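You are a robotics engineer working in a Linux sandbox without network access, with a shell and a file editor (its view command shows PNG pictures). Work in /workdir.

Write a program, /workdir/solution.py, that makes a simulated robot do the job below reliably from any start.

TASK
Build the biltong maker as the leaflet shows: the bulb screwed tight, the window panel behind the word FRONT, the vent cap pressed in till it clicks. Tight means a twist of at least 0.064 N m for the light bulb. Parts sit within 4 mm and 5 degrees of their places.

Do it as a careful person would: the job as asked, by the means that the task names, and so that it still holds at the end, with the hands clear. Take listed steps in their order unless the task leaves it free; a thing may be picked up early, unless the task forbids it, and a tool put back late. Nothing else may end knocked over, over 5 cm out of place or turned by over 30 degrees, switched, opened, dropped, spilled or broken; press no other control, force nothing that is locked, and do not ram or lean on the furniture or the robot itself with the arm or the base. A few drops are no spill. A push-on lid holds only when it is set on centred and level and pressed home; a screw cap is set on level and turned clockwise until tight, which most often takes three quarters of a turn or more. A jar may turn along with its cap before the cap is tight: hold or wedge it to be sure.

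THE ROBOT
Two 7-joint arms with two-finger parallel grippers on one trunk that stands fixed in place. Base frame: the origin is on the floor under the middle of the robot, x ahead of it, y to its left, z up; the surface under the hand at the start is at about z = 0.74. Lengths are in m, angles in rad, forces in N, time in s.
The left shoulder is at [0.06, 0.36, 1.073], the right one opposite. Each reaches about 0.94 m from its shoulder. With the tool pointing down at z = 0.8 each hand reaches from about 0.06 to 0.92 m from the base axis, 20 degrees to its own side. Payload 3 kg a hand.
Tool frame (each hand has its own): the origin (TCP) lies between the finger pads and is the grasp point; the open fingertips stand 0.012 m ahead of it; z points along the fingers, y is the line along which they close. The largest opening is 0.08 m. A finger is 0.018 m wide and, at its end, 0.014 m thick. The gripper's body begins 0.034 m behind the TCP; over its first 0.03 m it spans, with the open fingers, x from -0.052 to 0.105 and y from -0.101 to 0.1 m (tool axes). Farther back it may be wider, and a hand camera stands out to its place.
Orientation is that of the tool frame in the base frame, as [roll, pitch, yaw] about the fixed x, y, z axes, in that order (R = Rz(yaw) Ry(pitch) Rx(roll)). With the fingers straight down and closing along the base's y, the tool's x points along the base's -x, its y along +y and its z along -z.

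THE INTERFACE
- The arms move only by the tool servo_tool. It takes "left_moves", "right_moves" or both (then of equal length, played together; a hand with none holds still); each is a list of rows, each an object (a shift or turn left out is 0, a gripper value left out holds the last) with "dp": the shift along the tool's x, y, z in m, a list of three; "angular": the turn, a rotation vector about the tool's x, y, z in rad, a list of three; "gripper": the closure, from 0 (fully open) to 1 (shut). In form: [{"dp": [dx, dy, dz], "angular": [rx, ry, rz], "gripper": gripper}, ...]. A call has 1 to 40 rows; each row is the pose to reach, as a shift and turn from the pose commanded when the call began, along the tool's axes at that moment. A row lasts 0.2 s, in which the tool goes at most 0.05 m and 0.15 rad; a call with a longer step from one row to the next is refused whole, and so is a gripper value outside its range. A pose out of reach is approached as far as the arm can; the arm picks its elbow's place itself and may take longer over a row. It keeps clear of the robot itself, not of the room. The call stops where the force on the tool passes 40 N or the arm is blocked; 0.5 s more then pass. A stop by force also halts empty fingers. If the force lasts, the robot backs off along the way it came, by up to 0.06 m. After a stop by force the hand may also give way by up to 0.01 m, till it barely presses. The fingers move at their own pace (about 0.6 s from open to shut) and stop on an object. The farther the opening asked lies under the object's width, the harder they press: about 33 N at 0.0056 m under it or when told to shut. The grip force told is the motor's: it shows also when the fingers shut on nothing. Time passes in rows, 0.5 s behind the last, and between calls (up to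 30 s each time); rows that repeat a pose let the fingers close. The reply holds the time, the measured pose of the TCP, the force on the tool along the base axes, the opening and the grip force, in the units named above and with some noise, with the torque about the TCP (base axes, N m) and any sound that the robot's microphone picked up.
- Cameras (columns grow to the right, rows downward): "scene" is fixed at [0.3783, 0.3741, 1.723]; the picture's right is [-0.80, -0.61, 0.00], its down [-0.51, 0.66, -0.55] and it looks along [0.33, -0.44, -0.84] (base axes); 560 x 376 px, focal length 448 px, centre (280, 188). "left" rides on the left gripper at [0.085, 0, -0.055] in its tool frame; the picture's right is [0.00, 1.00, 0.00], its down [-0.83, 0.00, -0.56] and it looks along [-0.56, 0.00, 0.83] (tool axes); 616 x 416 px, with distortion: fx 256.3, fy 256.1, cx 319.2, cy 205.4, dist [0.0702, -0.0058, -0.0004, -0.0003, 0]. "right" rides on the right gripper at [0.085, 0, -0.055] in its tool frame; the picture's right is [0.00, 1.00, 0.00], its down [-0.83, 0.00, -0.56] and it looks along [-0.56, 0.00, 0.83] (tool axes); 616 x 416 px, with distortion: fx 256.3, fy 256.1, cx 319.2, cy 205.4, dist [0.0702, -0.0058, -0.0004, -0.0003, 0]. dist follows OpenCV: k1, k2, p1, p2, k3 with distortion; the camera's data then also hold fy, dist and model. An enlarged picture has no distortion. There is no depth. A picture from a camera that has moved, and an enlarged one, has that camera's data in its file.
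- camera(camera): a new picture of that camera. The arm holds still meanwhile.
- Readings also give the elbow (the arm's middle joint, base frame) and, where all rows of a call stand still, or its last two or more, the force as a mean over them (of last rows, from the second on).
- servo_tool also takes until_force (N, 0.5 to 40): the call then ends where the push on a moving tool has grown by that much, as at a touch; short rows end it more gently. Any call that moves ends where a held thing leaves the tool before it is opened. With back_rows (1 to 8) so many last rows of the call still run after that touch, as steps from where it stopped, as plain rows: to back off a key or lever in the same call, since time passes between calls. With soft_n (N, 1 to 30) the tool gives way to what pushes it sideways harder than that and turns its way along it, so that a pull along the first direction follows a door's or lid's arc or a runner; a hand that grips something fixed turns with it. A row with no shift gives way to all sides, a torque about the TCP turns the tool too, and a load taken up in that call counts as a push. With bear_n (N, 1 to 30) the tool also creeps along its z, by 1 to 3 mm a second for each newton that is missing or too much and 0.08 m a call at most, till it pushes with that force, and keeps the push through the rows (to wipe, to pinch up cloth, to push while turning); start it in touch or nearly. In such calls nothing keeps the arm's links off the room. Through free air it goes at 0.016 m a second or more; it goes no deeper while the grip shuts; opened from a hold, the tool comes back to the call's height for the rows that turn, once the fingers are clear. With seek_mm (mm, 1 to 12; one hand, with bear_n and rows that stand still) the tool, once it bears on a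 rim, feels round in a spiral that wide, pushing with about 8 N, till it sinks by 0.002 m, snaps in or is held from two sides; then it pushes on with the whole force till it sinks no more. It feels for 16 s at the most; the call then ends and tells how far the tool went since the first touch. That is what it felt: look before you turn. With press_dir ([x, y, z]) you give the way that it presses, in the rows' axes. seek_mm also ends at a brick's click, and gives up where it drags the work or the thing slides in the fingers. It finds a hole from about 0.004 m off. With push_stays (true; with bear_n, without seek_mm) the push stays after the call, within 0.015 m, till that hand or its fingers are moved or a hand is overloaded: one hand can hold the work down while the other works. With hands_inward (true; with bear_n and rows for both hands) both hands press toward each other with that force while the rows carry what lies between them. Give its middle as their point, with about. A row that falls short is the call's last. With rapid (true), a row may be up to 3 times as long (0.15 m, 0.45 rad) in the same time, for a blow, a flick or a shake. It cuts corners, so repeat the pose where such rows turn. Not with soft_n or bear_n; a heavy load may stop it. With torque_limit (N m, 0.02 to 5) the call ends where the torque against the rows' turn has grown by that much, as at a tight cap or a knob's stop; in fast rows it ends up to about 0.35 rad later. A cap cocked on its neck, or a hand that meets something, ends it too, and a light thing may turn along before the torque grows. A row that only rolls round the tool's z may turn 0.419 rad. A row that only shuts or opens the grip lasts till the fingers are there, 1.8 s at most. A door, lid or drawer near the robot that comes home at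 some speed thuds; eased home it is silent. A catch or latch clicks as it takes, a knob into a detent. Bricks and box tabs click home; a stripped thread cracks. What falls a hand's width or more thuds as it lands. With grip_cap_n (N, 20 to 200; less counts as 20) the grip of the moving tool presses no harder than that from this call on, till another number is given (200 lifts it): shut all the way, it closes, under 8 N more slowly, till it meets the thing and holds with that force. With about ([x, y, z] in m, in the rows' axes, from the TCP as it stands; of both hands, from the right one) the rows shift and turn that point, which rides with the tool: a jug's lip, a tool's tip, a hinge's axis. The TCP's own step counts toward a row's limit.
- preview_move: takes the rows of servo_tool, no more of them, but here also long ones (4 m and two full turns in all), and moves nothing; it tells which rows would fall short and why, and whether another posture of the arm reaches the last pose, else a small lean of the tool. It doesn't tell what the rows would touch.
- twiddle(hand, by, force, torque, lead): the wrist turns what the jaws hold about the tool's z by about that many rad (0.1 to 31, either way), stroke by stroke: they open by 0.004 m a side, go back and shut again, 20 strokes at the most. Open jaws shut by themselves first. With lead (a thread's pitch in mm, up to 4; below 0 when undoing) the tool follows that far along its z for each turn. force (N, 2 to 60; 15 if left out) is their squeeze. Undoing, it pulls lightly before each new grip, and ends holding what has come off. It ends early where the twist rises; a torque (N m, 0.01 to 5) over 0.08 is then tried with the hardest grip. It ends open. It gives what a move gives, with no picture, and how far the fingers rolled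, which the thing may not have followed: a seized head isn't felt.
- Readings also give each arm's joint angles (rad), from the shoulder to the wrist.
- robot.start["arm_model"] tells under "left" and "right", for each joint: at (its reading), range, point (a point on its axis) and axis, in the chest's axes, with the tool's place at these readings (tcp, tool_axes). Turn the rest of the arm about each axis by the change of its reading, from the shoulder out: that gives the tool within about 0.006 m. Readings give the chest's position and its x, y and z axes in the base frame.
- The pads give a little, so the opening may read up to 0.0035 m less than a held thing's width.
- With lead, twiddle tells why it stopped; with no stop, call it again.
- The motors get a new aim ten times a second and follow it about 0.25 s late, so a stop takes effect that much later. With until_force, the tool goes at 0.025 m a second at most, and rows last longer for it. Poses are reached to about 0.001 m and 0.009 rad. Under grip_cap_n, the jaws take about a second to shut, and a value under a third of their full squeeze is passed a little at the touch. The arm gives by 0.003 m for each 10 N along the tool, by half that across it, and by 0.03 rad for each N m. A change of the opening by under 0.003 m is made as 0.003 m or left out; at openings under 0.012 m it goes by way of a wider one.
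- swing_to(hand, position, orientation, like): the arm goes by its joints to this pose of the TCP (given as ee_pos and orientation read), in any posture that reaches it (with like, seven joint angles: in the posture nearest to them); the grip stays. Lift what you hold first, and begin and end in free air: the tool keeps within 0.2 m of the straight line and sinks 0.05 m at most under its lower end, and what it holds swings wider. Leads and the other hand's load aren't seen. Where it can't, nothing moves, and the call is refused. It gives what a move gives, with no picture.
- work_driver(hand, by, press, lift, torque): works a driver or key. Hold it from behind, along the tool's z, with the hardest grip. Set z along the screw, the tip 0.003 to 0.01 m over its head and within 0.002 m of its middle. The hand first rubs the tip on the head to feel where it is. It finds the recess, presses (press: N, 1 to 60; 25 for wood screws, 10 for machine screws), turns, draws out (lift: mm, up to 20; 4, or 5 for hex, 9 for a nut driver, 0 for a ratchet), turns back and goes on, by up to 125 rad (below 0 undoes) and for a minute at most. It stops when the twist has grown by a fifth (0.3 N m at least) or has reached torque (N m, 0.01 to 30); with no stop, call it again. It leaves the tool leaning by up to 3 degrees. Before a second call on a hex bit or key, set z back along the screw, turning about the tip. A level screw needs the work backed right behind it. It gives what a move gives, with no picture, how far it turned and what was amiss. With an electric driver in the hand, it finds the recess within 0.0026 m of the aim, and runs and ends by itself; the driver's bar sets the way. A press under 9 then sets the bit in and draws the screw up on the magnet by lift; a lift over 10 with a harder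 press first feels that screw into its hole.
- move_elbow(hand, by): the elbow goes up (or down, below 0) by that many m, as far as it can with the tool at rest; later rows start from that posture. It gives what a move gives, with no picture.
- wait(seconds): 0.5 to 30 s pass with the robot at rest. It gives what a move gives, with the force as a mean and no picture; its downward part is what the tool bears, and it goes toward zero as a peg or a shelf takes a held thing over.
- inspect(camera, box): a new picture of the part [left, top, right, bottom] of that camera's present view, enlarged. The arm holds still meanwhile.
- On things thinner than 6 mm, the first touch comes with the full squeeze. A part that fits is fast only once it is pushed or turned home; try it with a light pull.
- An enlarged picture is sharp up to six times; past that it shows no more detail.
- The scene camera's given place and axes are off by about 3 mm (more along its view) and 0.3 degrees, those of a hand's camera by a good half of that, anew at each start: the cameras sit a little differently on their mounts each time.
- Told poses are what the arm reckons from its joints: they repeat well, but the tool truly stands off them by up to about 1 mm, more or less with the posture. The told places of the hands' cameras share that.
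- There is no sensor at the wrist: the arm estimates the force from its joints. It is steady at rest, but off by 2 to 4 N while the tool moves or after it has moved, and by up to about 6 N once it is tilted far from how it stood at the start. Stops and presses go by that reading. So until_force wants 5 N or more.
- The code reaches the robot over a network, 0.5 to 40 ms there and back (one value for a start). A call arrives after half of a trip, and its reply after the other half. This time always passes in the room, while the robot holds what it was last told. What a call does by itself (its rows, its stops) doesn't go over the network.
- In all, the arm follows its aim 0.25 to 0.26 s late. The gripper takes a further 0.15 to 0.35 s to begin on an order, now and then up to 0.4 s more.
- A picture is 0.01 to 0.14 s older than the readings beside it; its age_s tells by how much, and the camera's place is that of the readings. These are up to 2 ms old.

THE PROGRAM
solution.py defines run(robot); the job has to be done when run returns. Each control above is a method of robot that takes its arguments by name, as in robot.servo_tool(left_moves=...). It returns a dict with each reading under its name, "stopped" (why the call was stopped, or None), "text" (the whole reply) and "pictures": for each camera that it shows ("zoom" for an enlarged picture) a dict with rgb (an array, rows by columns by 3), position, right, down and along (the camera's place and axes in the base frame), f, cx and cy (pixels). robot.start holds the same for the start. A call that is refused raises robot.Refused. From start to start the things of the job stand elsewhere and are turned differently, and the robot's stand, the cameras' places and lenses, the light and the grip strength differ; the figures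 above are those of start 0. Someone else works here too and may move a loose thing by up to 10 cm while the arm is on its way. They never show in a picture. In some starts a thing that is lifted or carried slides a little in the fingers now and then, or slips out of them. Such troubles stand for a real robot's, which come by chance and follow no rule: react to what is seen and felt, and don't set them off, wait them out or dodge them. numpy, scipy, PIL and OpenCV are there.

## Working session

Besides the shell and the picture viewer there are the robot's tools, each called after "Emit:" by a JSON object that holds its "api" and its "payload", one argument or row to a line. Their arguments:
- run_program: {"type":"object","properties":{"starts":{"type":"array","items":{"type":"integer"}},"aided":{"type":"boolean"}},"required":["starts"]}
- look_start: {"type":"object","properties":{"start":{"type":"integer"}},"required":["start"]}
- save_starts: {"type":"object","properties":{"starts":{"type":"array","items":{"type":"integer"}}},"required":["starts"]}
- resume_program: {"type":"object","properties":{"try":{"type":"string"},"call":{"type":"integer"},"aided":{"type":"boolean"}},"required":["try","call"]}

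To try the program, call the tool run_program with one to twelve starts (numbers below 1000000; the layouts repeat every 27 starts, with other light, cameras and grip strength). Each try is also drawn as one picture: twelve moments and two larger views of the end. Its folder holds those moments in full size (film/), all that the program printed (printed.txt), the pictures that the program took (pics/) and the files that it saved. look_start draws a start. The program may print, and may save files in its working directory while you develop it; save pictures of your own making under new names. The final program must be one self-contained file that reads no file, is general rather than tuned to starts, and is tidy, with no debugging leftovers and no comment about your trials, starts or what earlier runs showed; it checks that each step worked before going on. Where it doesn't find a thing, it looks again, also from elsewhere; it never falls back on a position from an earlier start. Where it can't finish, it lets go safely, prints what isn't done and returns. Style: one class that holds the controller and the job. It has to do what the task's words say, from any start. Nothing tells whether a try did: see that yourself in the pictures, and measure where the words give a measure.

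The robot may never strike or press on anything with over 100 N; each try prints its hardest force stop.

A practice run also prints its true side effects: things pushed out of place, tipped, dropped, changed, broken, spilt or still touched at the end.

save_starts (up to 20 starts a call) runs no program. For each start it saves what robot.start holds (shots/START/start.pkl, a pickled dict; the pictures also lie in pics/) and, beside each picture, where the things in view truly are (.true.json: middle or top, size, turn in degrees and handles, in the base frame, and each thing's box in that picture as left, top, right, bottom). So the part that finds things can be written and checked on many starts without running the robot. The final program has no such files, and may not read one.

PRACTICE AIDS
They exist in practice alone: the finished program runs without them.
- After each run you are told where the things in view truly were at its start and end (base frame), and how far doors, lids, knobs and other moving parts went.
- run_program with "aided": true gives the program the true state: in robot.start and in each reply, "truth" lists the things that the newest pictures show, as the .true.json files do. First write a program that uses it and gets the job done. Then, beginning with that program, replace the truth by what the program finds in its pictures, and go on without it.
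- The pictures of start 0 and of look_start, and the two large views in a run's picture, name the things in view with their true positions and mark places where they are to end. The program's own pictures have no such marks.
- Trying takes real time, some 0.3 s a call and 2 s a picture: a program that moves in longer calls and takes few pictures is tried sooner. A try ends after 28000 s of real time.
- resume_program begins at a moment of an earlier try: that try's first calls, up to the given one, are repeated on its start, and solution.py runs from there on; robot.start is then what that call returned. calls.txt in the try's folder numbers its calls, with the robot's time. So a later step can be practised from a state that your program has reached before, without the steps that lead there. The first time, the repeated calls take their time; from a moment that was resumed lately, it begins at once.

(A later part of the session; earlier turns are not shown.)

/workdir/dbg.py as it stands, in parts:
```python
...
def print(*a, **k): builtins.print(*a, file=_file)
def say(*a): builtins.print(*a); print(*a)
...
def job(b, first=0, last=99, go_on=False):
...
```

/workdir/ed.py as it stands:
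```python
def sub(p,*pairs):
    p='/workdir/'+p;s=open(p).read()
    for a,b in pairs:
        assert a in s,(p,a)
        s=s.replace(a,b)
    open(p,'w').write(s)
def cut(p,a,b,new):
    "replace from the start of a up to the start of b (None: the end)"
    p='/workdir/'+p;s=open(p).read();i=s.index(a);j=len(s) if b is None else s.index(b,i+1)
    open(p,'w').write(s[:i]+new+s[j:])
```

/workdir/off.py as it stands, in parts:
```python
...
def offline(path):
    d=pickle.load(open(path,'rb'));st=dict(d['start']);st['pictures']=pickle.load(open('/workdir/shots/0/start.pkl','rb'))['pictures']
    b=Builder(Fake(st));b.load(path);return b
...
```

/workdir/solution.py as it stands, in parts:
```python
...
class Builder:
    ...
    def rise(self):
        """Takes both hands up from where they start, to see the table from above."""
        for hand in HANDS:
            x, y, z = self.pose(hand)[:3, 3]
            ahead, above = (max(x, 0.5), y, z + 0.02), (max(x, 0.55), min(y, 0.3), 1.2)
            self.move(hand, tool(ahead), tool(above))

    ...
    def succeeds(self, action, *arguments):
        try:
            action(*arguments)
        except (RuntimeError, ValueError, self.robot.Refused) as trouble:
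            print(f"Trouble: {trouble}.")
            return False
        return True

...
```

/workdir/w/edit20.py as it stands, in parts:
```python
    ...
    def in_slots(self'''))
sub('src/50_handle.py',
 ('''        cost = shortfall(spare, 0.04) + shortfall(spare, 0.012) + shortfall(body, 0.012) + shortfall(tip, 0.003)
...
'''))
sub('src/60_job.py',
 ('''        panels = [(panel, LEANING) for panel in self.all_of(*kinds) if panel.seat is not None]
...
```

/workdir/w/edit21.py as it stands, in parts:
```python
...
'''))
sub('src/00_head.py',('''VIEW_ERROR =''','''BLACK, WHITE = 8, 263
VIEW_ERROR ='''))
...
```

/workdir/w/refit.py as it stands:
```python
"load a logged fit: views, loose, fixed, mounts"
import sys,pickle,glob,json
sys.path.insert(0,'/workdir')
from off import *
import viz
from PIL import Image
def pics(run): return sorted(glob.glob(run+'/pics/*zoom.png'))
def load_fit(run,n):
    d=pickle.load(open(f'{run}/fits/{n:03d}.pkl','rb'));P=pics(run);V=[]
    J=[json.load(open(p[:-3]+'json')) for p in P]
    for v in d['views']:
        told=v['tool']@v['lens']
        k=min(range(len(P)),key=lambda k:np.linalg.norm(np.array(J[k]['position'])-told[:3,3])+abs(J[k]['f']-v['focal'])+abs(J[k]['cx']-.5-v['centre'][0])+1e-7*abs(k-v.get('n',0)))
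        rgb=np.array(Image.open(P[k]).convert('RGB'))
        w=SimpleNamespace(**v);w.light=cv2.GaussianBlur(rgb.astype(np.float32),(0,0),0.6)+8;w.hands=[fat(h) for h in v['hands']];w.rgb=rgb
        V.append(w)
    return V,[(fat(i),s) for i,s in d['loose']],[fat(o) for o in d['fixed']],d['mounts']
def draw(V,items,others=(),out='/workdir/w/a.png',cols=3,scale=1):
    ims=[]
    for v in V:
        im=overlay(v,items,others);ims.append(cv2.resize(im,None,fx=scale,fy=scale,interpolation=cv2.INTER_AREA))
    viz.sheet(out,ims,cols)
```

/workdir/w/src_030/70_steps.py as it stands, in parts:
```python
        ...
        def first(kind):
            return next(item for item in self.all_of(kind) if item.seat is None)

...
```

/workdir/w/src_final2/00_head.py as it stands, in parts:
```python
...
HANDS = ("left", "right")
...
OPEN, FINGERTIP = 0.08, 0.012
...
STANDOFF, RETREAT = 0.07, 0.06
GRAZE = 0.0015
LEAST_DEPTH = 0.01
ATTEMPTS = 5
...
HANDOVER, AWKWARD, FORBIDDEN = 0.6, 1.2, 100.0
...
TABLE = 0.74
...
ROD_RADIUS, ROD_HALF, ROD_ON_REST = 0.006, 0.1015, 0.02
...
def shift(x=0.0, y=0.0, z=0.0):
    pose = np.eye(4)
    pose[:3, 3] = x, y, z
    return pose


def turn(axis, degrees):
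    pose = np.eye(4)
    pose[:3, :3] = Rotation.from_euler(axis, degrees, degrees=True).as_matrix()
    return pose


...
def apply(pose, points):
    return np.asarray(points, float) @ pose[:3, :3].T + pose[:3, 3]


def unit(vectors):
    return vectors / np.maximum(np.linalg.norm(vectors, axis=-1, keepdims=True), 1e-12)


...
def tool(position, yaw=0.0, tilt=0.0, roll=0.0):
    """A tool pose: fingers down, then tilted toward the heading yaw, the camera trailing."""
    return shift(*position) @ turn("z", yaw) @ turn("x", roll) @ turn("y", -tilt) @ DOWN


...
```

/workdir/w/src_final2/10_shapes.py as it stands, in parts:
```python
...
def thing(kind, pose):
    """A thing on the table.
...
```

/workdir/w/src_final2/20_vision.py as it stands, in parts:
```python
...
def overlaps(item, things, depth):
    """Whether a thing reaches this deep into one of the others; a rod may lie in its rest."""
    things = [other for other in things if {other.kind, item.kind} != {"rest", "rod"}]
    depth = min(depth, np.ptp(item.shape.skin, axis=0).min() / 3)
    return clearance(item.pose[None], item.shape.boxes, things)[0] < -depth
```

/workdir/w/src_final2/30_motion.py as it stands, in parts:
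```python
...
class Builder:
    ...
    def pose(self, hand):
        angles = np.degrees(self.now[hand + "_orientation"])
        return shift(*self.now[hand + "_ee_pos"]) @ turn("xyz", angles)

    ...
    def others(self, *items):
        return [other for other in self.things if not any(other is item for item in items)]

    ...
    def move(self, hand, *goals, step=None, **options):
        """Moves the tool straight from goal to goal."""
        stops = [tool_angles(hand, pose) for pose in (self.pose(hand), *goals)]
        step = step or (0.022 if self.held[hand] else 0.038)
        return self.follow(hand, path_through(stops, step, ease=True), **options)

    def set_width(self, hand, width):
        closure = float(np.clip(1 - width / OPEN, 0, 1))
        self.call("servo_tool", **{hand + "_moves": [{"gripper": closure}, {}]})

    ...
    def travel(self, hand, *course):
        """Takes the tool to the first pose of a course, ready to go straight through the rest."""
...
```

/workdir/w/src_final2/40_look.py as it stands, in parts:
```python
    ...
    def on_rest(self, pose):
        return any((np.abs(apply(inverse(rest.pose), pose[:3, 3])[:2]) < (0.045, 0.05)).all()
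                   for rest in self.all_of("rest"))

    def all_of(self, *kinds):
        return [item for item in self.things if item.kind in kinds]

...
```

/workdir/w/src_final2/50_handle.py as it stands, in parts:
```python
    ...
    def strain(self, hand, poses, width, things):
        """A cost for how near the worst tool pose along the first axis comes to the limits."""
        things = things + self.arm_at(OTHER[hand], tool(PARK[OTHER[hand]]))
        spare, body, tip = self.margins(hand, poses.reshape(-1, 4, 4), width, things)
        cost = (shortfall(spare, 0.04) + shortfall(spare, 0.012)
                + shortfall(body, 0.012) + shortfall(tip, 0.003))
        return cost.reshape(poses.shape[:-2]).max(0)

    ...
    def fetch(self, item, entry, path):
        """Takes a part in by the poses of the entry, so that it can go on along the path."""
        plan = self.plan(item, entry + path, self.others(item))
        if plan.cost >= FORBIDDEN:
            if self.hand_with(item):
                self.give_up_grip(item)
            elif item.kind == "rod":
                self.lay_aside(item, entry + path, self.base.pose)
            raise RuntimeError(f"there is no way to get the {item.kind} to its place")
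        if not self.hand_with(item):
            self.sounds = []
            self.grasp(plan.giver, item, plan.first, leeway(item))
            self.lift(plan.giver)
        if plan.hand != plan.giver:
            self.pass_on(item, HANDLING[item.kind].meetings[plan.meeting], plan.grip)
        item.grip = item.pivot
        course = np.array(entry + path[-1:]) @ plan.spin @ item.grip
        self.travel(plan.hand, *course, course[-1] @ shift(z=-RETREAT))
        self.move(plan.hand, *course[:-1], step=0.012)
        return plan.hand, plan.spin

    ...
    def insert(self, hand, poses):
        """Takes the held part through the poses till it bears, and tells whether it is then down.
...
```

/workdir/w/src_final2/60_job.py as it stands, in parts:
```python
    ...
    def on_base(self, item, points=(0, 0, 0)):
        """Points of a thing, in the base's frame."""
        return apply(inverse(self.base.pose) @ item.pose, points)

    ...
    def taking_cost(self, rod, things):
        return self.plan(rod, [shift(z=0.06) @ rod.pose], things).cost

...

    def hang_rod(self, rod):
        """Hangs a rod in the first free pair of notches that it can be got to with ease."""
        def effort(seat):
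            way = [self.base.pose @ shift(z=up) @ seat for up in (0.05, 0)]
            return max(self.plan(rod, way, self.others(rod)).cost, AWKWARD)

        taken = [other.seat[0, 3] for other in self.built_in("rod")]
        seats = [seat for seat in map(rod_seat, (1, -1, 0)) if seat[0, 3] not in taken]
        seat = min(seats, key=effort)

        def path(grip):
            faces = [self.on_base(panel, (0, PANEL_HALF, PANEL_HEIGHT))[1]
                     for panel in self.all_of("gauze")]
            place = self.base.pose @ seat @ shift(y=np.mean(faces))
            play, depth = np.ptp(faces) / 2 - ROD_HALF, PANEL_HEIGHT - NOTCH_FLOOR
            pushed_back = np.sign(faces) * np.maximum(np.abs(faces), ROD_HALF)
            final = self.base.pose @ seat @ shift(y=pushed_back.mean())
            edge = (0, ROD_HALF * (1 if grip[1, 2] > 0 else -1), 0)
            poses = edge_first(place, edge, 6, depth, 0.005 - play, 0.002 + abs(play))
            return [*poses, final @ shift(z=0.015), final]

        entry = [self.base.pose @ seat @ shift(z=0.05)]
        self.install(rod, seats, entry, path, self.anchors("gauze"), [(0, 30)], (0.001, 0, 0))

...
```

```bash
cd /workdir; cat src/20_vision.py src/90_run.py
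```

```text
# Pictures

def lens_pixels(picture, points):
    """Where points given in the tool's frame lie in a whole picture from that hand's camera."""
    local = apply(inverse(CAMERA), points)
    spots = np.clip(local[:, :2] / np.maximum(local[:, 2:], 0.02), -1.3, 1.3)
    spots *= 1 + picture["dist"][0] * dot(spots, spots)[:, None]
    return spots * picture["f"] + (picture["cx"], picture["cy"])


def white_balance(picture, width):
    """The gains that take a camera's colour cast out, going by the grey fingers in its picture."""
    flank = box((0.0105, 0.0105), (width / 2 + 0.012, width / 2 + 0.019), (-0.03, -0.018))
    points = box_skin(flank, 0.001)
    pixels = lens_pixels(picture, np.vstack([points, points * (1, -1, 1)]))
    tone = np.median(sample(picture["rgb"].astype(np.float32), pixels), 0) + BLACK
    return tone.max() / tone


def make_view(picture, gains, hand, tool_pose, hands):
    """A picture with its camera's told place on the hand and the hands that may hide things."""
    camera = np.eye(4)
    camera[:3] = np.array([picture[key] for key in ("right", "down", "along", "position")]).T
    light = cv2.GaussianBlur(picture["rgb"].astype(np.float32), (0, 0), 0.6) + BLACK
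    return SimpleNamespace(light=light, gains=gains, focal=picture["f"], hand=hand, hands=hands,
                           centre=np.array([picture["cx"], picture["cy"]]) - 0.5,
                           tool=tool_pose, lens=inverse(tool_pose) @ camera, camera=camera, maps={},
                           known=None)


def project(view, points):
    local = apply(inverse(view.camera), points)
    return local[..., :2] / np.maximum(local[..., 2:], 1e-3) * view.focal + view.centre


def in_picture(view, pixels):
    return ((pixels > 2) & (pixels < np.array(view.light.shape[1::-1]) - 3)).all(-1)


def sample(image, pixels):
    flat = pixels.reshape(-1, pixels.shape[-2], 2).astype(np.float32)
    values = cv2.remap(image, flat, None, cv2.INTER_LINEAR, borderMode=cv2.BORDER_REPLICATE)
    return values.reshape(pixels.shape[:-1] + image.shape[2:])


def hidden(eye, points, things, skin=0.0007):
    """Which of the points the things hide from the eye."""
    blocked = np.zeros(points.shape[:-1], bool)
    for item in things:
        into = inverse(item.pose)
        start = apply(into, eye)
        rays = apply(into, points) - start
        rays[np.abs(rays) < 1e-9] = 1e-9
        for low, high in item.shape.boxes:
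            if ((low < start) & (start < high)).all():
                continue
            first, second = (low + skin - start) / rays, (high - skin - start) / rays
            enter, leave = np.minimum(first, second).max(-1), np.maximum(first, second).min(-1)
            blocked |= (enter < leave) & (enter > 0) & (enter < 1)
    return blocked


def colour_map(view, name):
    """How surely each pixel shows the named colour, from 0 to 1."""
    red, green, blue = np.log(np.moveaxis(np.minimum(view.light * view.gains, WHITE), -1, 0))
    warm, light = red - blue, np.log(view.light).mean(-1)

    def above(value, level, width):
        return np.clip((value - level) / width + 0.5, 0, 1)

    leaf = above(green - (red + blue) / 2, 0.12, 0.06) * (1 - above(warm, 0.15, 0.1))
    wood, table = above(warm, 0.22, 0.12), above(-warm, 0.2, 0.1) * (1 - leaf)
    plain = np.clip(1 - wood - table - leaf, 0, 1)
    level = np.median(light[table > 0.5]) if (table > 0.5).any() else np.median(light)
    white = plain * above(light, min(level + 0.25, 5.4), 0.2)
    return {"wood": wood, "table": table, "green": leaf, "plain": plain, "white": white,
            "grey": plain - white, "tinted": 1 - plain, "solid": 1 - table,
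            "dark": above(level - light, 0.45, 0.4) * (1 - table)}[name].astype(np.float32)


def colours(view, name):
    """A view's map of the named colour, or with "free" of what no hand covers, made only once."""
    if name not in view.maps:
        view.maps[name] = free_pixels(view) if name == "free" else colour_map(view, name)
    return view.maps[name]


def plan_view(views, name, height, grid):
    """The named colour as the views show it at this height, and where they show it at all."""
    points = np.dstack([grid, np.full(grid.shape[:2], height)])
    total, weight = np.zeros((2,) + grid.shape[:2], np.float32)
    for view in views:
        eye, pixels = view.camera[:3, 3], project(view, points)
        steep = unit(eye - points)[..., 2] ** 6
        seen = steep * in_picture(view, pixels) * sample(colours(view, "free"), pixels)
        total += seen * sample(colours(view, name), pixels)
        weight += seen
    return (total + 0.003) / (weight + 0.01)


def bare_table(views, spots, step=0.005):
    """Which of the spots the views show as table; small marks and gleams on it don't count."""
    low, high = spots.min((0, 1)) - 0.03, spots.max((0, 1)) + 0.03
    grid = np.dstack(np.meshgrid(*map(np.arange, low, high, (step, step)), indexing="ij"))
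    table = (plan_view(views, "table", TABLE, grid) > 0.5).astype(np.uint8)
    table = cv2.morphologyEx(table, cv2.MORPH_CLOSE, np.ones((5, 5), np.uint8))
    cells = np.round((spots - low) / step).astype(int)
    return table[cells[..., 0], cells[..., 1]] > 0


def free_pixels(view):
    """A mask of the pixels that no hand covers."""
    mask = np.ones(view.light.shape[:2], np.float32)
    for hand in view.hands:
        for corners in hand.shape.boxes:
            points = apply(hand.pose, box_skin(corners, 0.03))
            points = points[apply(inverse(view.camera), points)[:, 2] > 0.03]
            if len(points):
                hull = cv2.convexHull(project(view, points).astype(np.int32))
                cv2.fillConvexPoly(mask, hull, 0.0)
    return mask


def scan(views, kind, height, count, step=0.003):
    """The likeliest places of a kind of thing standing at this height, with their scores."""
    form = SHAPES[kind]
    pad = int(0.19 / step)
    xs, ys = (np.arange(low - pad * step, high + pad * step, step) for low, high in WORKSPACE)
    grid = np.dstack(np.meshgrid(xs, ys, indexing="ij"))
    maps = [plan_view(views, name, height + points[0, 2], grid) for name, points in form.marks]
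    rows, columns = len(xs) - 2 * pad, len(ys) - 2 * pad
    yaws = np.arange(-90, 90, 3.0) if form.period else [0.0]
    best, best_yaw = np.zeros((2, rows, columns), np.float32)
    for yaw in yaws:
        score = np.ones((rows, columns), np.float32)
        for shown, (_, points) in zip(maps, form.marks):
            cells = np.round(apply(turn("z", yaw), points)[:, :2] / step).astype(int) + pad
            total = sum(shown[i:i + rows, j:j + columns] for i, j in cells)
            score *= 0.1 + 0.9 * total / len(cells)
        best_yaw[score > best] = yaw
        best = np.maximum(best, score)
    found = []
    for _ in range(count):
        i, j = np.unravel_index(best.argmax(), best.shape)
        pose = shift(xs[i + pad], ys[j + pad], height) @ turn("z", best_yaw[i, j])
        found.append((float(best[i, j]) ** (1 / len(maps)), pose))
        cv2.circle(best, (int(j), int(i)), int(0.012 / step), 0.0, -1)
    return found


def likeness(views, item):
    """How well the colours in the views suit a thing at its pose, from 0 to 1."""
    scores = []
    for name, points in item.shape.marks:
        spots = apply(item.pose, points)
        scores.append(0.1 + 0.9 * plan_view(views, name, spots[0, 2], spots[None, :, :2]).mean())
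    return np.prod(scores) ** (1 / len(scores))


def core_shown(views, item, poses, others):
    """For each pose of a thing, the share of its core that has the right colour in the views."""
    if not item.shape.core:
        return np.ones(len(poses))
    name, points = item.shape.core
    spots = np.array([apply(pose, points) for pose in poses])
    total = weight = np.full(len(poses), 0.01)
    for view in views:
        pixels = project(view, spots)
        seen = in_picture(view, pixels) & ~hidden(view.camera[:3, 3], spots, [*others, *view.hands])
        total, weight = total + dot(seen, sample(colours(view, name), pixels)), weight + seen.sum(1)
    return total / weight


def lines_of(item, eye):
    """The pieces of line that a thing shows to an eye, in the thing's frame."""
    eye = apply(inverse(item.pose), eye)
    lines = [item.shape.pieces]
    for *ends, radii in item.shape.cones:
        axis, sight = np.subtract(ends[1], ends[0]), eye - ends[0]
        side = np.cross(unit(axis), sight)
        radius = radii[0] + (radii[1] - radii[0]) * (sight @ axis) / (axis @ axis)
        facing = radius / np.linalg.norm(side)
        if abs(facing) < 0.9:
            front = facing * unit(np.cross(side, axis))
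            flank = np.sqrt(1 - facing ** 2) * unit(side)
            lines.append(pieces([ends + np.outer(radii, front + way * flank) for way in (1, -1)]))
    for centre, radius in item.shape.balls:
        sight = eye - centre
        share = radius / np.linalg.norm(sight)
        across = unit(np.cross(sight, (0.3, 0.1, 1)))
        axes = np.array([across, np.cross(unit(sight), across), unit(sight)])
        rim = np.array(ring(radius * np.sqrt(1 - share ** 2), radius * share)) @ axes
        lines.append(rim[rim.mean(1)[:, 2] > -0.5 * radius] + centre)
    return np.concatenate(lines)


def known_lines(view, things):
    """A mask of the pixels on the lines that these things show in a view."""
    mask, eye = np.zeros(view.light.shape[:2], np.float32), view.camera[:3, 3]
    for item in things:
        lines = apply(item.pose, lines_of(item, eye))
        depths = apply(inverse(view.camera), lines)[..., 2].min(1)
        shown = (depths > 0.03) & ~hidden(eye, lines.mean(1), things)
        for ends, depth in zip(project(view, lines[shown]), depths[shown]):
            thickness = 2 + int(0.002 * view.focal / depth)
            cv2.line(mask, *np.round(ends).astype(int).tolist(), 1.0, thickness)
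    return mask


def lever(frame, points, gradients):
    """How values with these gradients at these points change with a twist in this frame."""
    local = gradients @ frame[:3, :3]
    return np.c_[local, np.cross(apply(inverse(frame), points), local)]


def trace(view, item, others, reach, peaks=6):
    """Looks for edges in a picture, up to reach to both sides of each visible line of a thing."""
    eye = view.camera[:3, 3]
    lines = apply(item.pose, lines_of(item, eye))
    near = np.linalg.norm(lines.mean(1) - eye, axis=1) < 0.05
    lines = np.concatenate([lines[~near], pieces(lines[near], 0.006)])
    ends = project(view, lines)
    length = np.linalg.norm(ends[:, 1] - ends[:, 0], axis=1)
    depth = apply(inverse(view.camera), lines.mean(1))[:, 2]
    keep = in_picture(view, ends).all(1) & (length > 1.5) & (depth > LEAST_DEPTH)
    tested = lines[:, :1] + np.array([0.1, 0.5, 0.9])[:, None] * (lines[:, 1:] - lines[:, :1])
    keep[keep] = ~hidden(eye, tested[keep], [item, *others, *view.hands]).any(1)
    if keep.sum() < 3:
        return None
    lines, ends, length, depth = lines[keep], ends[keep], length[keep], depth[keep]
    along, pixel = ends[:, 1] - ends[:, 0], depth / view.focal
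    normal = unit(along[:, ::-1] * (1, -1))
    half = int(np.clip(reach / np.median(pixel), 4, 90))
    spots = ends[:, :1] + np.linspace(0.1, 0.9, 8)[:, None] * along[:, None]
    steps = np.arange(-half - 2, half + 3)
    spots = spots[:, :, None] + steps[:, None] * normal[:, None, None]
    profile = sample(view.light, spots).mean(1)
    slope = np.linalg.norm(profile[:, 2:] ** 1.5 - profile[:, :-2] ** 1.5, axis=-1)
    before, at, after = slope[:, :-2], slope[:, 1:-1], slope[:, 2:]
    contrast = np.linalg.norm(np.log(profile[:, 3:-1] / profile[:, 1:-3]), axis=-1)
    if view.known is not None:
        contrast *= sample(view.known, spots).mean(1)[:, 2:-2] < 0.7
    crest = np.where((at >= before) & (at > after) & (contrast > 0.025), contrast, 0)
    place = steps[2:-2] + (before - after) / np.minimum(2 * (before - 2 * at + after), -1e-6)
    order = np.argsort(-crest, axis=1)[:, :peaks]
    crest, place = (np.take_along_axis(values, order, 1) for values in (crest, place))
    middle = lines.mean(1)
    sideways = np.c_[normal, -dot(normal, project(view, middle) - view.centre) / view.focal]
    return SimpleNamespace(item=item, points=middle, pixel=pixel,
                           gradients=sideways @ view.camera[:3, :3].T,
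                           weight=np.clip(length / 12, 0.3, 1), strength=crest / (crest + 0.12),
                           offsets=np.where(crest > 0, place, 0) * pixel[:, None])


def settle(traces, rows, sigmas, spent, starts, scales):
    """From each start, the steps that bring the lines onto nearby edges, and how each line matches.

    rows tell how each line moves with the unknowns, sigmas how far these may be off, and spent
    how far they have gone already.
    """
    offsets, strength, pixel, weight = (np.concatenate([getattr(t, key) for t in traces])
                                        for key in ("offsets", "strength", "pixel", "weight"))
    noise = np.hypot(0.0005, 0.5 * pixel)
    steps = starts
    for scale in scales:
        width = np.hypot(scale, 0.7 * pixel)[:, None]
        gaps = offsets - (steps @ rows.T)[..., None]
        pull = strength / (1 + (gaps / width) ** 2) ** 2
        pick = pull.argmax(-1)
        aims = offsets[np.arange(len(offsets)), pick]
        match = pull.max(-1) * weight
        weighted = rows.T * (match / np.hypot(noise, scale / 2) ** 2)[:, None]
        normal = weighted @ rows + np.diag(sigmas ** -2.0)
        right = dot(weighted, aims[:, None]) - spent / sigmas ** 2
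        steps = np.linalg.solve(normal, right[..., None])[..., 0]
    return steps, match, weight


def fit(views, loose, fixed, mounts, calibrate=False):
    """Moves the loose things till their lines lie on the edges in the views.

    loose holds pairs of a thing and how far its pose may be off, as a shift and a turn in its
    pivot's frame; if the base is among them, the parts built into it go along with it. Each view's
    camera gives a little too; with calibrate, so do the camera mounts. Each loose thing gets a
    quality, from 0 to 1.
    """
    items = [item for item, _ in loose]
    sigmas = [np.r_[sigma[:3], np.radians(sigma[3:])] + 1e-5 for _, sigma in loose]
    sigmas += [VIEW_ERROR] * len(views) + [MOUNT_ERROR * (1 if calibrate else 1e-3)] * len(HANDS)
    sigmas = np.array(sigmas)
    spent = np.zeros_like(sigmas)
    priors, told = [item.pose for item in items], dict(mounts)
    random = np.random.default_rng(0)
    base = next((i for i, item in enumerate(items) if item.kind == "base"), None)
    riders = [i for i, item in enumerate(items) if item.seat is not None and base is not None]

    def around(i):
        return [other for other in (*items, *fixed) if other is not items[i]]

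    def placed(i, step):
        return priors[i] @ items[i].pivot @ twist(step) @ inverse(items[i].pivot)

    def place_all():
        for i, item in enumerate(items):
            item.pose = placed(i, spent[i])
        for i in riders:
            items[i].pose = items[base].pose @ inverse(priors[base]) @ items[i].pose
        for hand, step in zip(HANDS, spent[-len(HANDS):]):
            mounts[hand] = told[hand] @ CAMERA @ twist(step) @ inverse(CAMERA)
        for view, step in zip(views, spent[len(items):]):
            view.camera = view.tool @ mounts[view.hand] @ view.lens @ twist(step)

    def improve(chosen, reach, starts, scales):
        place_all()
        traces, rows = [], []
        for (v, view), i in product(enumerate(views), chosen):
            found = trace(view, items[i], around(i), reach)
            if found:
                block = np.zeros((len(found.points),) + sigmas.shape)
                joints = {i: (1, items[i].pose @ items[i].pivot), len(items) + v: (-1, view.camera),
                          HANDS.index(view.hand) - len(HANDS): (-1, view.tool @ CAMERA)}
                if i in riders and base in chosen:
                    joints[base] = 1, items[base].pose @ items[base].pivot
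                for index, (sign, frame) in joints.items():
                    block[:, index] = sign * lever(frame, found.points, found.gradients)
                traces.append(found)
                rows.append(block.reshape(len(block), -1))
        if not traces:
            return
        steps, match, weight = settle(traces, np.vstack(rows), sigmas.ravel(), spent.ravel(),
                                      starts.reshape(len(starts), -1), scales)
        totals = spent + steps.reshape(starts.shape)
        owners = np.concatenate([[id(t.item)] * len(t.points) for t in traces])
        for i in chosen:
            poses = [placed(i, total[i]) for total in totals]
            shown = core_shown(views, items[i], poses, around(i))
            match[:, owners == id(items[i])] *= shown[:, None]
        best = (match.sum(1) - 0.15 * ((totals / sigmas) ** 2).sum((1, 2))).argmax()
        moved = [*chosen, *range(len(items), len(spent))]
        spent[moved] = totals[best, moved]
        for i in chosen:
            own = owners == id(items[i])
            items[i].quality = match[best, own].sum() / (weight[own].sum() + 2)

    for i in sorted(range(len(items)), key=lambda i: i != base and i not in riders):
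        items[i].quality = 0.0
        size = np.linalg.norm(items[i].shape.skin - items[i].pivot[:3, 3], axis=1).max()
        play = sigmas[i, :3].max() + size * sigmas[i, 3:].max()
        starts = np.zeros((80,) + sigmas.shape)
        starts[1:, i] = random.normal(size=(79, 6)) * sigmas[i]
        scales = np.geomspace(np.clip(play / 4, 0.001, 0.004), 0.0007, 7)
        improve([i, *riders] if i == base else [i], 2 * play + 0.004, starts, scales)
    for scale in (0.001, 0.0006):
        improve(range(len(items)), 0.004, np.zeros((1,) + sigmas.shape), [scale, 0.0005, 0.0004])
    place_all()


# How things lie, and where they belong

def leeway(item):
    """How far a loose thing may be off from where it was seen."""
    return STANDING if item.kind in PANELS else ROUGHLY


def lean_of(item, base_pose):
    """The angle by which a built-in panel leans; other parts don't lean."""
    top = apply(inverse(base_pose @ item.seat) @ item.pose, (0, 0, PANEL_HEIGHT))
    return -np.degrees(top[1] / PANEL_HEIGHT) if item.kind in PANELS else 0.0


def resting(item, things, ceiling):
    """The pose in which a thing comes to lie on the table, or on what is under the ceiling."""
    reach, depth = item.shape.skin.max(0), item.shape.skin[:, 2].min()
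    foot = box_skin(box(reach[0], reach[1], (depth, depth)), 0.008)
    foot = foot if item.shape.period else foot[np.hypot(*foot.T[:2]) < reach[0]]
    place = shift(*item.pose[:2, 3]) @ turn("z", heading(item.pose))
    tops = np.full(len(foot), TABLE)
    for other in things:
        spots = apply(inverse(other.pose) @ place, foot)[:, :2]
        for low, high in other.shape.boxes + (0, 0, other.pose[2, 3]):
            over = ((low[:2] < spots) & (spots < high[:2])).all(1) & (high[2] < ceiling)
            tops[over] = np.maximum(tops[over], high[2])
    leans = [turn("xy", angles) for angles in product(sorted(range(-16, 17, 2), key=abs), repeat=2)]
    heights = [round((tops - apply(lean, foot)[:, 2]).max(), 4) for lean in leans]
    return shift(z=min(heights)) @ place @ leans[np.argmin(heights)]


def overlaps(item, things, depth):
    """Whether a thing reaches this deep into one of the others; a rod may lie in its rest."""
    things = [other for other in things if {other.kind, item.kind} != {"rest", "rod"}]
    depth = min(depth, np.ptp(item.shape.skin, axis=0).min() / 3)
    return clearance(item.pose[None], item.shape.boxes, things)[0] < -depth


def run(robot):
    Builder(robot).build()
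```

```bash
cd /workdir; for d in $(grep -l "LET GO.*rod" runs/*/printed.txt); do echo "== $(dirname $d)"; grep -E "LET GO|TROUBLE|FAILED" $d | grep -v "let go" | sed 's/TROUBLE \[[0-9]*\] //' | uniq -c | cut -c1-90 | tr -s ' ' | tr '\n' ';'; echo; done
```

```text
== runs/037_start86
 1 LET GO [244] rod [ 0.015 -0.062 0.279] -10; 1 the fingers didn't get round the rod;
== runs/037_start88
 1 the pan slipped out of the fingers; 1 LET GO [313] rod [-0.015 -0.211 0.275] -35; 1 LET GO [362] rod [ 0.041 -0.217 0.248] -45; 4 the fingers didn't get round the rod; 1 FAILED r1; 1 LET GO [464] rod [-0.035 0. 0.242] 0; 1 LET GO [528] cap [0. 0. 0.27] 0; 2 the cap has slid in the fingers; 1 the cap is not where it was seen; 1 the fingers didn't get round the cap; 1 FAILED cap;
== runs/037_start89
 1 LET GO [226] rod [0.036 0.001 0.28 ] 0; 1 LET GO [261] rod [-0.034 0.007 0.256] -1; 1 LET GO [295] rod [-0. 0.004 0.25 ] 0; 1 the right hand was stopped on its way; 1 the lid slipped out of the fingers; 1 LET GO [383] cap [-0. -0. 0.27] 0;
== runs/037_start92
 1 the rod is not where it was seen; 1 LET GO [268] rod [-0.16 0.393 0.081] -1; 1 LET GO [317] rod [-0.082 -0.413 0.268] -55; 1 the fingers didn't get round the rod; 1 LET GO [396] rod [0. 0. 0.259] 1; 1 LET GO [461] cap [-0.001 -0. 0.273] 0; 2 the cap is not where it was seen; 1 the cap has slid in the fingers; 1 the cap is not where it was seen; 1 FAILED cap;
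```

```bash
cd /workdir; cat w/dry.py; cat off.py; nproc; ls runs/04[0-3]*/s12.pkl | wc -l
```

```text
"plans all steps on the true layouts, moving nothing"
from refit import *
MISS={1:(.745,.03),10:(.795,-.12),11:(.795,.03),12:(.745,-.02),22:(.695,.03),24:(.695,-.12)}
def world(s,cls=None):
    T={}
    for f in glob.glob(f'/workdir/shots/{s}/pics/*.true.json'):
        for t in json.load(open(f))['things']: T[(t['name'],tuple(t['centre']))]=t
    g=lambda n:sorted([t for k,t in T.items() if k[0]==n],key=lambda t:t['centre'][1])
    st=pickle.load(open(f'/workdir/shots/{s}/start.pkl','rb'));b=(cls or Builder)(Fake(st));b.calls=0
    P=lambda t,z,dy=90:shift(*t['centre'][:2],z)@turn('z',wrap(t['yaw']+dy,180))
    bx,by=MISS.get(s) or g('grooved base')[0]['centre'][:2]
    b.base=thing('base',shift(bx,by,TABLE));b.things=[b.base]
    for n,k,z in(('vented lid','lid',0),('drip pan','pan',0),('light bulb','bulb',.004),('vent cap','cap',0)):
        b.things.append(thing(k,P(g(n)[0],TABLE+z)))
    rest=P(g('rod rest')[0],TABLE) if g('rod rest') else shift(bx-.168,by,TABLE)
    b.things.append(thing('rest',rest));rods=[thing('rod',P(t,t['centre'][2])) for t in g('hanging rod')]
    for x in(0,-.035,.035):
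        p=rest@shift(x,0,ROD_ON_REST)
        if len(rods)<3 and all(np.linalg.norm(r.pose[:3,3]-p[:3,3])>.01 for r in rods): rods.append(thing('rod',p))
    b.things+=rods
    H=P(g('back panel')[0],TABLE,0)@shift(0,-0.078-0.0035,0);h=thing('holder',H);b.things.append(h)
    for i,k in enumerate(('gauze','window','gauze','back')): b.things.append(thing(k,H@shift(0,SLOT_PITCH*(i-1.5),SLOT_FLOOR)@turn('x',-1.7)))
    b.room.append(obstacle(np.eye(4),box((-1,2),(by+.645,2),(0,2)),*[box((bx+.18+l,2),(by-.5,by),(0,TABLE+z)) for l,z in((0,.1),(.02,.2),(.04,.28))]))
    b.room.append(obstacle(b.all_of('bulb')[0].pose,*disc_boxes(0.02,(-0.004,0.02))))
    b.views=(bx,by);b.base_start=b.base.pose;return b
def plan_view(views,name,h,grid):
    bx,by=views
    return ((grid[...,0]>bx-.257)&(np.abs(grid[...,1]-by)<.655))*1.
import off;off.plan_view=plan_view
"offline helpers: a Builder on a kinematic fake robot"
import sys,pickle,os,glob
sys.path.insert(0,'/workdir')
src=open('/workdir/lib.py').read()+open('/workdir/dbg.py').read().replace("open('log.txt', 'w', buffering=1)","sys.stdout")
exec(compile(src,'sol','exec'),globals())
class Fake:
    Refused=ValueError
    def __init__(s,start):
        s.start=dict(start);s.now=dict(start);s.now['text']='';s.now['stopped']=None;s.paths=[]
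    def T(s,h): return shift(*s.now[h+'_ee_pos'])@turn('xyz',np.degrees(s.now[h+'_orientation']))
    def put(s,h,T):
        s.now[h+'_ee_pos']=T[:3,3].tolist();s.now[h+'_orientation']=Rotation.from_matrix(T[:3,:3]).as_euler('xyz').tolist()
    def servo_tool(s,left_moves=None,right_moves=None,**k):
        for h,rows in(('left',left_moves),('right',right_moves)):
            if not rows: continue
            assert len(rows)<=40
            A=s.T(h);prev=np.eye(4)
            for r in rows:
                D=twist(np.r_[r.get('dp',[0,0,0]),r.get('angular',[0,0,0])]);e=untwist(inverse(prev)@D);prev=D
                assert np.linalg.norm(e[:3])<=0.05 and np.linalg.norm(e[3:])<=0.15,e
                if 'gripper' in r: s.now[h+'_width']=0.08*(1-r['gripper'])
            s.put(h,A@D);s.now['t']+=0.2*len(rows)+0.5
        return dict(s.now)
def offline(path):
    d=pickle.load(open(path,'rb'));st=dict(d['start']);st['pictures']=pickle.load(open('/workdir/shots/0/start.pkl','rb'))['pictures']
    b=Builder(Fake(st));b.load(path);return b
def last(s): return sorted(glob.glob(f'/workdir/runs/*_start{s}'))[-1]
2
35
```

```bash
cd /workdir; cat > w/edit22.py <<'E'
import sys; sys.path.insert(0,'/workdir')
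from ed import *
sub('src/60_job.py',('''    def hang_rod(self, rod):
''','''    def push_out(self, rod):
        """Pushes a rod that lies too close by the box along its length, till an end sticks out."""
        angles = product(range(-90, 91, 30), (0, 15, 22, 30, 40), (0, 20, -20))
        tips = np.array([tool((0, 0, 0), *lean) @ shift(z=-FINGERTIP) for lean in angles])
        things, options = self.others(rod), []
        for way, length in product((1, -1), (0.02, 0.035, 0.05)):
            behind, ahead = way * (-ROD_HALF - 0.028), way * (length - ROD_HALF - 0.014)
            spots = apply(rod.pose, [(0, behind, RETREAT), (0, behind, -0.004), (0, ahead, -0.004)])
            spots[:, 2] = np.maximum(spots[:, 2], TABLE + 0.005)
            course = np.array([shift(*spot) @ tips for spot in spots])
            taking = self.taking_cost(thing("rod", rod.pose @ shift(y=way * length)), things)
            for hand in HANDS:
                costs = (self.strain(hand, course[:2], 0.0, things) + taking + 10 * length
                         + self.strain(hand, course[2:], 0.0, self.others(rod, *self.all_of("rest"))))
                options.append((costs.min(), hand, course[:, costs.argmin()], way * length))
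        cost, hand, course, gone = min(options, key=lambda option: option[0])
        if cost >= FORBIDDEN:
            raise RuntimeError("the fingers can't get at the rod")
        self.set_width(hand, 0.0)
        self.travel(hand, *course)
        if self.move(hand, course[1], step=0.005, until_force=8):
            self.move(hand, course[2], step=0.003, until_force=8)
        self.move(hand, course[1], course[0], step=0.008)
        rod.pose = rod.pose @ shift(y=gone)

    def hang_rod(self, rod):
'''))
E
python3 w/edit22.py; ./build.sh; cat > w/p1.py <<'E'
from refit import *
import off,time
off.print=lambda *a,**k:None
class Stop(Exception): pass
def probe(b,rod):
    c=b.taking_cost(rod,b.others(rod))
    if c<FORBIDDEN: return '.' if c<AWKWARD else 'o'
    def stop(*a): raise Stop
    b.set_width=stop
    try: b.push_out(rod)
    except Stop: return 'P'
    except RuntimeError: return '#'
path=sys.argv[1]; b=offline(path); rods=b.all_of('rod'); rod=rods[0]; b.things=b.others(*rods[1:]); rest=b.all_of('rest')[0]
print(path,np.round(b.base.pose[:2,3],3),'rest',np.round(b.on_base(rest),3))
for y,yaw in ((0,0),(0.015,0),(0.03,0),(0,10),(0,-20)):
    row=''
    for x in np.arange(-0.095,-0.18,-0.01):
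        p=b.base.pose@shift(x,y,0)@turn('z',yaw); on=b.on_rest(p)
        rod.pose=shift(z=0.023 if on else 0.006)@p
        t=time.process_time()
        row+=('x' if overlaps(rod,b.others(rod),0.001) else probe(b,rod))+('r ' if on else '  ')
    print(y,yaw,'\t',row,flush=True)
E
cd w; export OMP_NUM_THREADS=1; ls ../runs/04[23]*/s12.pkl | head -30 | tr '\n' ' '; time (python3 p1.py ../runs/043_start124/s12.pkl)
```

```text
../runs/042_start106/s12.pkl ../runs/042_start107/s12.pkl ../runs/042_start108/s12.pkl ../runs/042_start109/s12.pkl ../runs/042_start111/s12.pkl ../runs/042_start112/s12.pkl ../runs/042_start113/s12.pkl ../runs/042_start114/s12.pkl ../runs/042_start115/s12.pkl ../runs/042_start116/s12.pkl ../runs/042_start117/s12.pkl ../runs/043_start108/s12.pkl ../runs/043_start110/s12.pkl ../runs/043_start118/s12.pkl ../runs/043_start119/s12.pkl ../runs/043_start120/s12.pkl ../runs/043_start121/s12.pkl ../runs/043_start122/s12.pkl ../runs/043_start123/s12.pkl ../runs/043_start124/s12.pkl ../runs/043_start125/s12.pkl ../runs/043_start126/s12.pkl ../runs/043_start127/s12.pkl ../runs/043_start124/s12.pkl [ 0.745 -0.021] rest [-0.175  0.005 -0.   ]
0 0 	 #  #  #  #  #r #r .r .r .r 
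0.015 0 	 #  #  P  #  #r #r .r .r .r 
0.03 0 	 #  P  P  P  or or .r .r .r 
0 10 	 x  x  #  P  #r or .r .r .r 
0 -20 	 x  x  x  #  or .r .r .r .r 
real	5m15.413s
user	4m35.021s
sys	0m38.739s
```

```bash
cd /workdir/w; cat > p2.py <<'E'
from refit import *
import off,time
off.print=lambda *a,**k:None
path=sys.argv[1]; b=offline(path); rods=b.all_of('rod'); rod=rods[0]; b.things=b.others(*rods[1:]); rest=b.all_of('rest')[0]
for t in b.things: print(t.kind,np.round(b.on_base(t),3))
self=b
angles = list(product(range(-90, 91, 30), (0, 15, 22, 30, 40), (0, 20, -20)))
tips = np.array([tool((0, 0, 0), *lean) @ shift(z=-FINGERTIP) for lean in angles])
for x in (-0.105,-0.13,-0.145):
    p=b.base.pose@shift(x,0,0); on=b.on_rest(p); rod.pose=shift(z=0.023 if on else 0.006)@p
    things=self.others(rod); print('x',x,on)
    for way, length in product((1, -1), (0.02, 0.035, 0.05)):
        behind, ahead = way * (-ROD_HALF - 0.028), way * (length - ROD_HALF - 0.014)
        spots = apply(rod.pose, [(0, behind, RETREAT), (0, behind, -0.004), (0, ahead, -0.004)])
        spots[:, 2] = np.maximum(spots[:, 2], TABLE + 0.005)
        course = np.array([shift(*spot) @ tips for spot in spots])
        taking = self.taking_cost(thing("rod", rod.pose @ shift(y=way * length)), things)
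        out=[]
        for hand in HANDS:
            a=self.strain(hand, course[:2], 0.0, things);c=self.strain(hand, course[2:], 0.0, self.others(rod, *self.all_of("rest")))
            out.append((hand[0],round(a.min(),2),round(c.min(),2),round((a+c).min(),2),angles[(a+c).argmin()]))
        print(way,length,'take',round(taking,2),*out)
E
OMP_NUM_THREADS=1 python3 p2.py ../runs/043_start124/s12.pkl | sed 's/np.float64//g'
```

```text
base [0. 0. 0.]
lid [ 0.053 -0.279 -0.   ]
holder [ 0.004  0.332 -0.   ]
gauze [ 0.    -0.109  0.012]
window [-0.068 -0.001  0.012]
gauze [-0.002  0.108  0.012]
back [0.068 0.    0.012]
pan [0.002 0.    0.116]
rest [-0.175  0.005 -0.   ]
rod [-0.21   0.006  0.02 ]
cap [-0.147 -0.14   0.   ]
bulb [ 0.    -0.     0.039]
x -0.105 False
1 0.02 take 318.47 ('l', (0.82), (0.25), (101.82), (0, 22, 0)) ('r', (0.18), (0.28), (101.91), (0, 22, 0))
1 0.035 take 109.31 ('l', (0.82), (0.25), (101.82), (0, 22, 0)) ('r', (0.18), (0.26), (101.9), (0, 22, 0))
1 0.05 take 102.53 ('l', (0.82), (0.25), (101.82), (0, 22, 0)) ('r', (0.18), (0.26), (101.89), (0, 22, 0))
-1 0.02 take 318.99 ('l', (0.28), (0.26), (0.85), (0, 22, 0)) ('r', (0.57), (0.26), (0.83), (0, 22, 0))
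-1 0.035 take 111.28 ('l', (0.28), (0.26), (0.85), (0, 22, 0)) ('r', (0.57), (0.26), (0.82), (0, 22, 0))
-1 0.05 take 115.69 ('l', (0.28), (0.26), (0.85), (0, 22, 0)) ('r', (0.57), (0.26), (0.82), (0, 22, 0))
x -0.13 False
1 0.02 take 214.89 ('l', (127.14), (0.15), (130.72), (30, 0, -20)) ('r', (124.69), (0.0), (130.75), (30, 0, -20))
1 0.035 take 102.55 ('l', (127.14), (0.0), (130.46), (0, 15, 0)) ('r', (124.69), (0.0), (130.5), (0, 15, 0))
1 0.05 take 0.98 ('l', (127.14), (0.0), (130.46), (0, 15, 0)) ('r', (124.69), (0.0), (130.49), (0, 15, 0))
-1 0.02 take 218.63 ('l', (0.0), (0.0), (0.0), (0, 15, 0)) ('r', (0.0), (0.0), (0.0), (-30, 15, 0))
-1 0.035 take 126.14 ('l', (0.0), (0.0), (0.0), (0, 15, 0)) ('r', (0.0), (0.0), (0.0), (-30, 15, 0))
-1 0.05 take 117.8 ('l', (0.0), (0.0), (0.0), (0, 15, 0)) ('r', (0.0), (0.0), (0.0), (-30, 15, 0))
x -0.145 True
1 0.02 take 101.97 ('l', (107.7), (0.0), (111.85), (-30, 15, 0)) ('r', (107.11), (0.0), (107.15), (0, 0, 0))
1 0.035 take 0.81 ('l', (107.7), (0.0), (111.85), (-30, 15, 0)) ('r', (107.11), (0.0), (107.79), (0, 0, 0))
1 0.05 take 0.61 ('l', (107.7), (0.0), (111.85), (-30, 15, 0)) ('r', (107.11), (0.0), (107.91), (0, 0, 0))
-1 0.02 take 101.97 ('l', (0.0), (0.0), (0.0), (-60, 15, 0)) ('r', (0.0), (0.0), (0.0), (-30, 0, 20))
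-1 0.035 take 101.96 ('l', (0.0), (0.0), (0.0), (-30, 0, 20)) ('r', (0.0), (0.0), (0.0), (-30, 0, 20))
-1 0.05 take 102.15 ('l', (0.0), (0.0), (0.0), (-30, 0, 20)) ('r', (0.0), (0.0), (0.0), (-30, 0, 20))
```

```bash
cd /workdir; cat > w/edit23.py <<'E'
import sys; sys.path.insert(0,'/workdir')
from ed import *
cut('src/60_job.py','    def push_out(self, rod):','    def hang_rod(self, rod):','''    def push_out(self, rod):
        """Pushes a rod out from beside the box with the fingertips, sideways or end first."""
        leans = product(range(-90, 91, 30), (0, 15, 22, 30), (0, 20, -20))
        tips = np.array([tool((0, 0, 0), *lean) @ shift(z=-FINGERTIP) for lean in leans])
        fixed, options = self.others(rod, *self.all_of("rest")), []
        for side, push in product((1, -1), ROD_PUSHES):
            way = unit(side * np.array(push))
            touch = -way * (ROD_RADIUS, ROD_HALF, 0) - way * 0.011
            spots = apply(rod.pose, [touch - way * 0.008, touch + side * np.array(push)])
            spots[:, 2] = np.maximum(spots[:, 2] - 0.005, TABLE + 0.005)
            behind, ahead = (shift(*spot) @ tips for spot in spots)
            course = np.array([shift(z=RETREAT) @ behind, behind, ahead])
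            pushed = thing("rod", rod.pose @ shift(*side * np.array(push)))
            taking = self.taking_cost(pushed, self.others(rod)) + 20 * np.linalg.norm(push)
            for hand in HANDS:
                costs = (taking + self.strain(hand, course[:2], 0.0, self.things)
                         + self.strain(hand, course[2:], 0.0, fixed))
                options.append((costs.min(), hand, course[:, costs.argmin()], pushed.pose))
        cost, hand, (above, behind, ahead), pose = min(options, key=lambda option: option[0])
        if cost >= FORBIDDEN:
            raise RuntimeError("the fingers can't get at the rod")
        self.set_width(hand, 0.0)
        self.travel(hand, above, behind, ahead)
        if self.move(hand, behind, step=0.005, until_force=8):
            self.move(hand, ahead, step=0.003, until_force=8)
            rod.pose = pose
        self.move(hand, behind, above, step=0.008)

''')
sub('src/00_head.py',('''GRAZE = 0.0015
''','''ROD_PUSHES = np.array([(0.02, 0, 0), (0.03, 0, 0), (0.04, 0, 0), (0, 0.04, 0), (0, 0.065, 0)])
GRAZE = 0.0015
'''))
E
python3 w/edit23.py; ./build.sh; cd w; sed -i "s/    except Stop: return 'P'/    except Stop: return 'P'/" p1.py; export OMP_NUM_THREADS=1; (python3 p1.py ../runs/043_start124/s12.pkl > p1a.txt &  python3 p1.py ../runs/043_start121/s12.pkl > p1b.txt; wait); cat p1a.txt p1b.txt
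```

```text
../runs/043_start124/s12.pkl [ 0.745 -0.021] rest [-0.175  0.005 -0.   ]
0 0 	 #  #  #  #  Pr Pr .r .r .r 
0.015 0 	 #  P  P  #  Pr Pr .r .r .r 
0.03 0 	 P  P  P  P  or or .r .r .r 
0 10 	 x  x  P  P  Pr or .r .r .r 
0 -20 	 x  x  x  #  or .r .r .r .r 
../runs/043_start121/s12.pkl [ 0.745 -0.069] rest [-0.161  0.012  0.   ]
0 0 	 #  #  P  Pr Pr Pr .r .r .r 
0.015 0 	 #  P  Pr Pr Pr Pr .r .r .r 
0.03 0 	 P  P  or or or or .r .r .r 
0 10 	 x  x  P  Pr Pr .r .r .r .r 
0 -20 	 x  x  x  or .r .r .r .r .r 
```

```bash
cd /workdir; cat > w/edit24.py <<'E'
import sys; sys.path.insert(0,'/workdir')
from ed import *
sub('src/50_handle.py',('''            elif item.kind == "rod":
                self.lay_aside''','''            elif item.kind == "rod" and self.taking_cost(item, self.others(item)) >= FORBIDDEN:
                self.push_out(item)
            elif item.kind == "rod":
                self.lay_aside'''))
E
python3 w/edit24.py
cat > e21.py <<'E'
_B2 = Builder
class Builder(_B2):
    "leaves the rods on their rest, so that the panels get in the way of the hand"
    def make_room(self, rod): pass
    def push_out(self, rod):
        say(f'PUSH [{self.calls}] rod at', np.round(self.on_base(rod), 3), 'rest', np.round(self.on_base(self.all_of('rest')[0]), 3))
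        super().push_out(rod); say(f'   pushed to', np.round(self.on_base(rod), 3))
def run(robot):
    b=Builder(robot); b.rise(); job(b, last=15, go_on=True)
    for hand in HANDS: b.succeeds(b.park, hand)
E
./build.sh e21.py; python3 -c "import ast;ast.parse(open('solution.py').read())"
```

```text
(no output)
```

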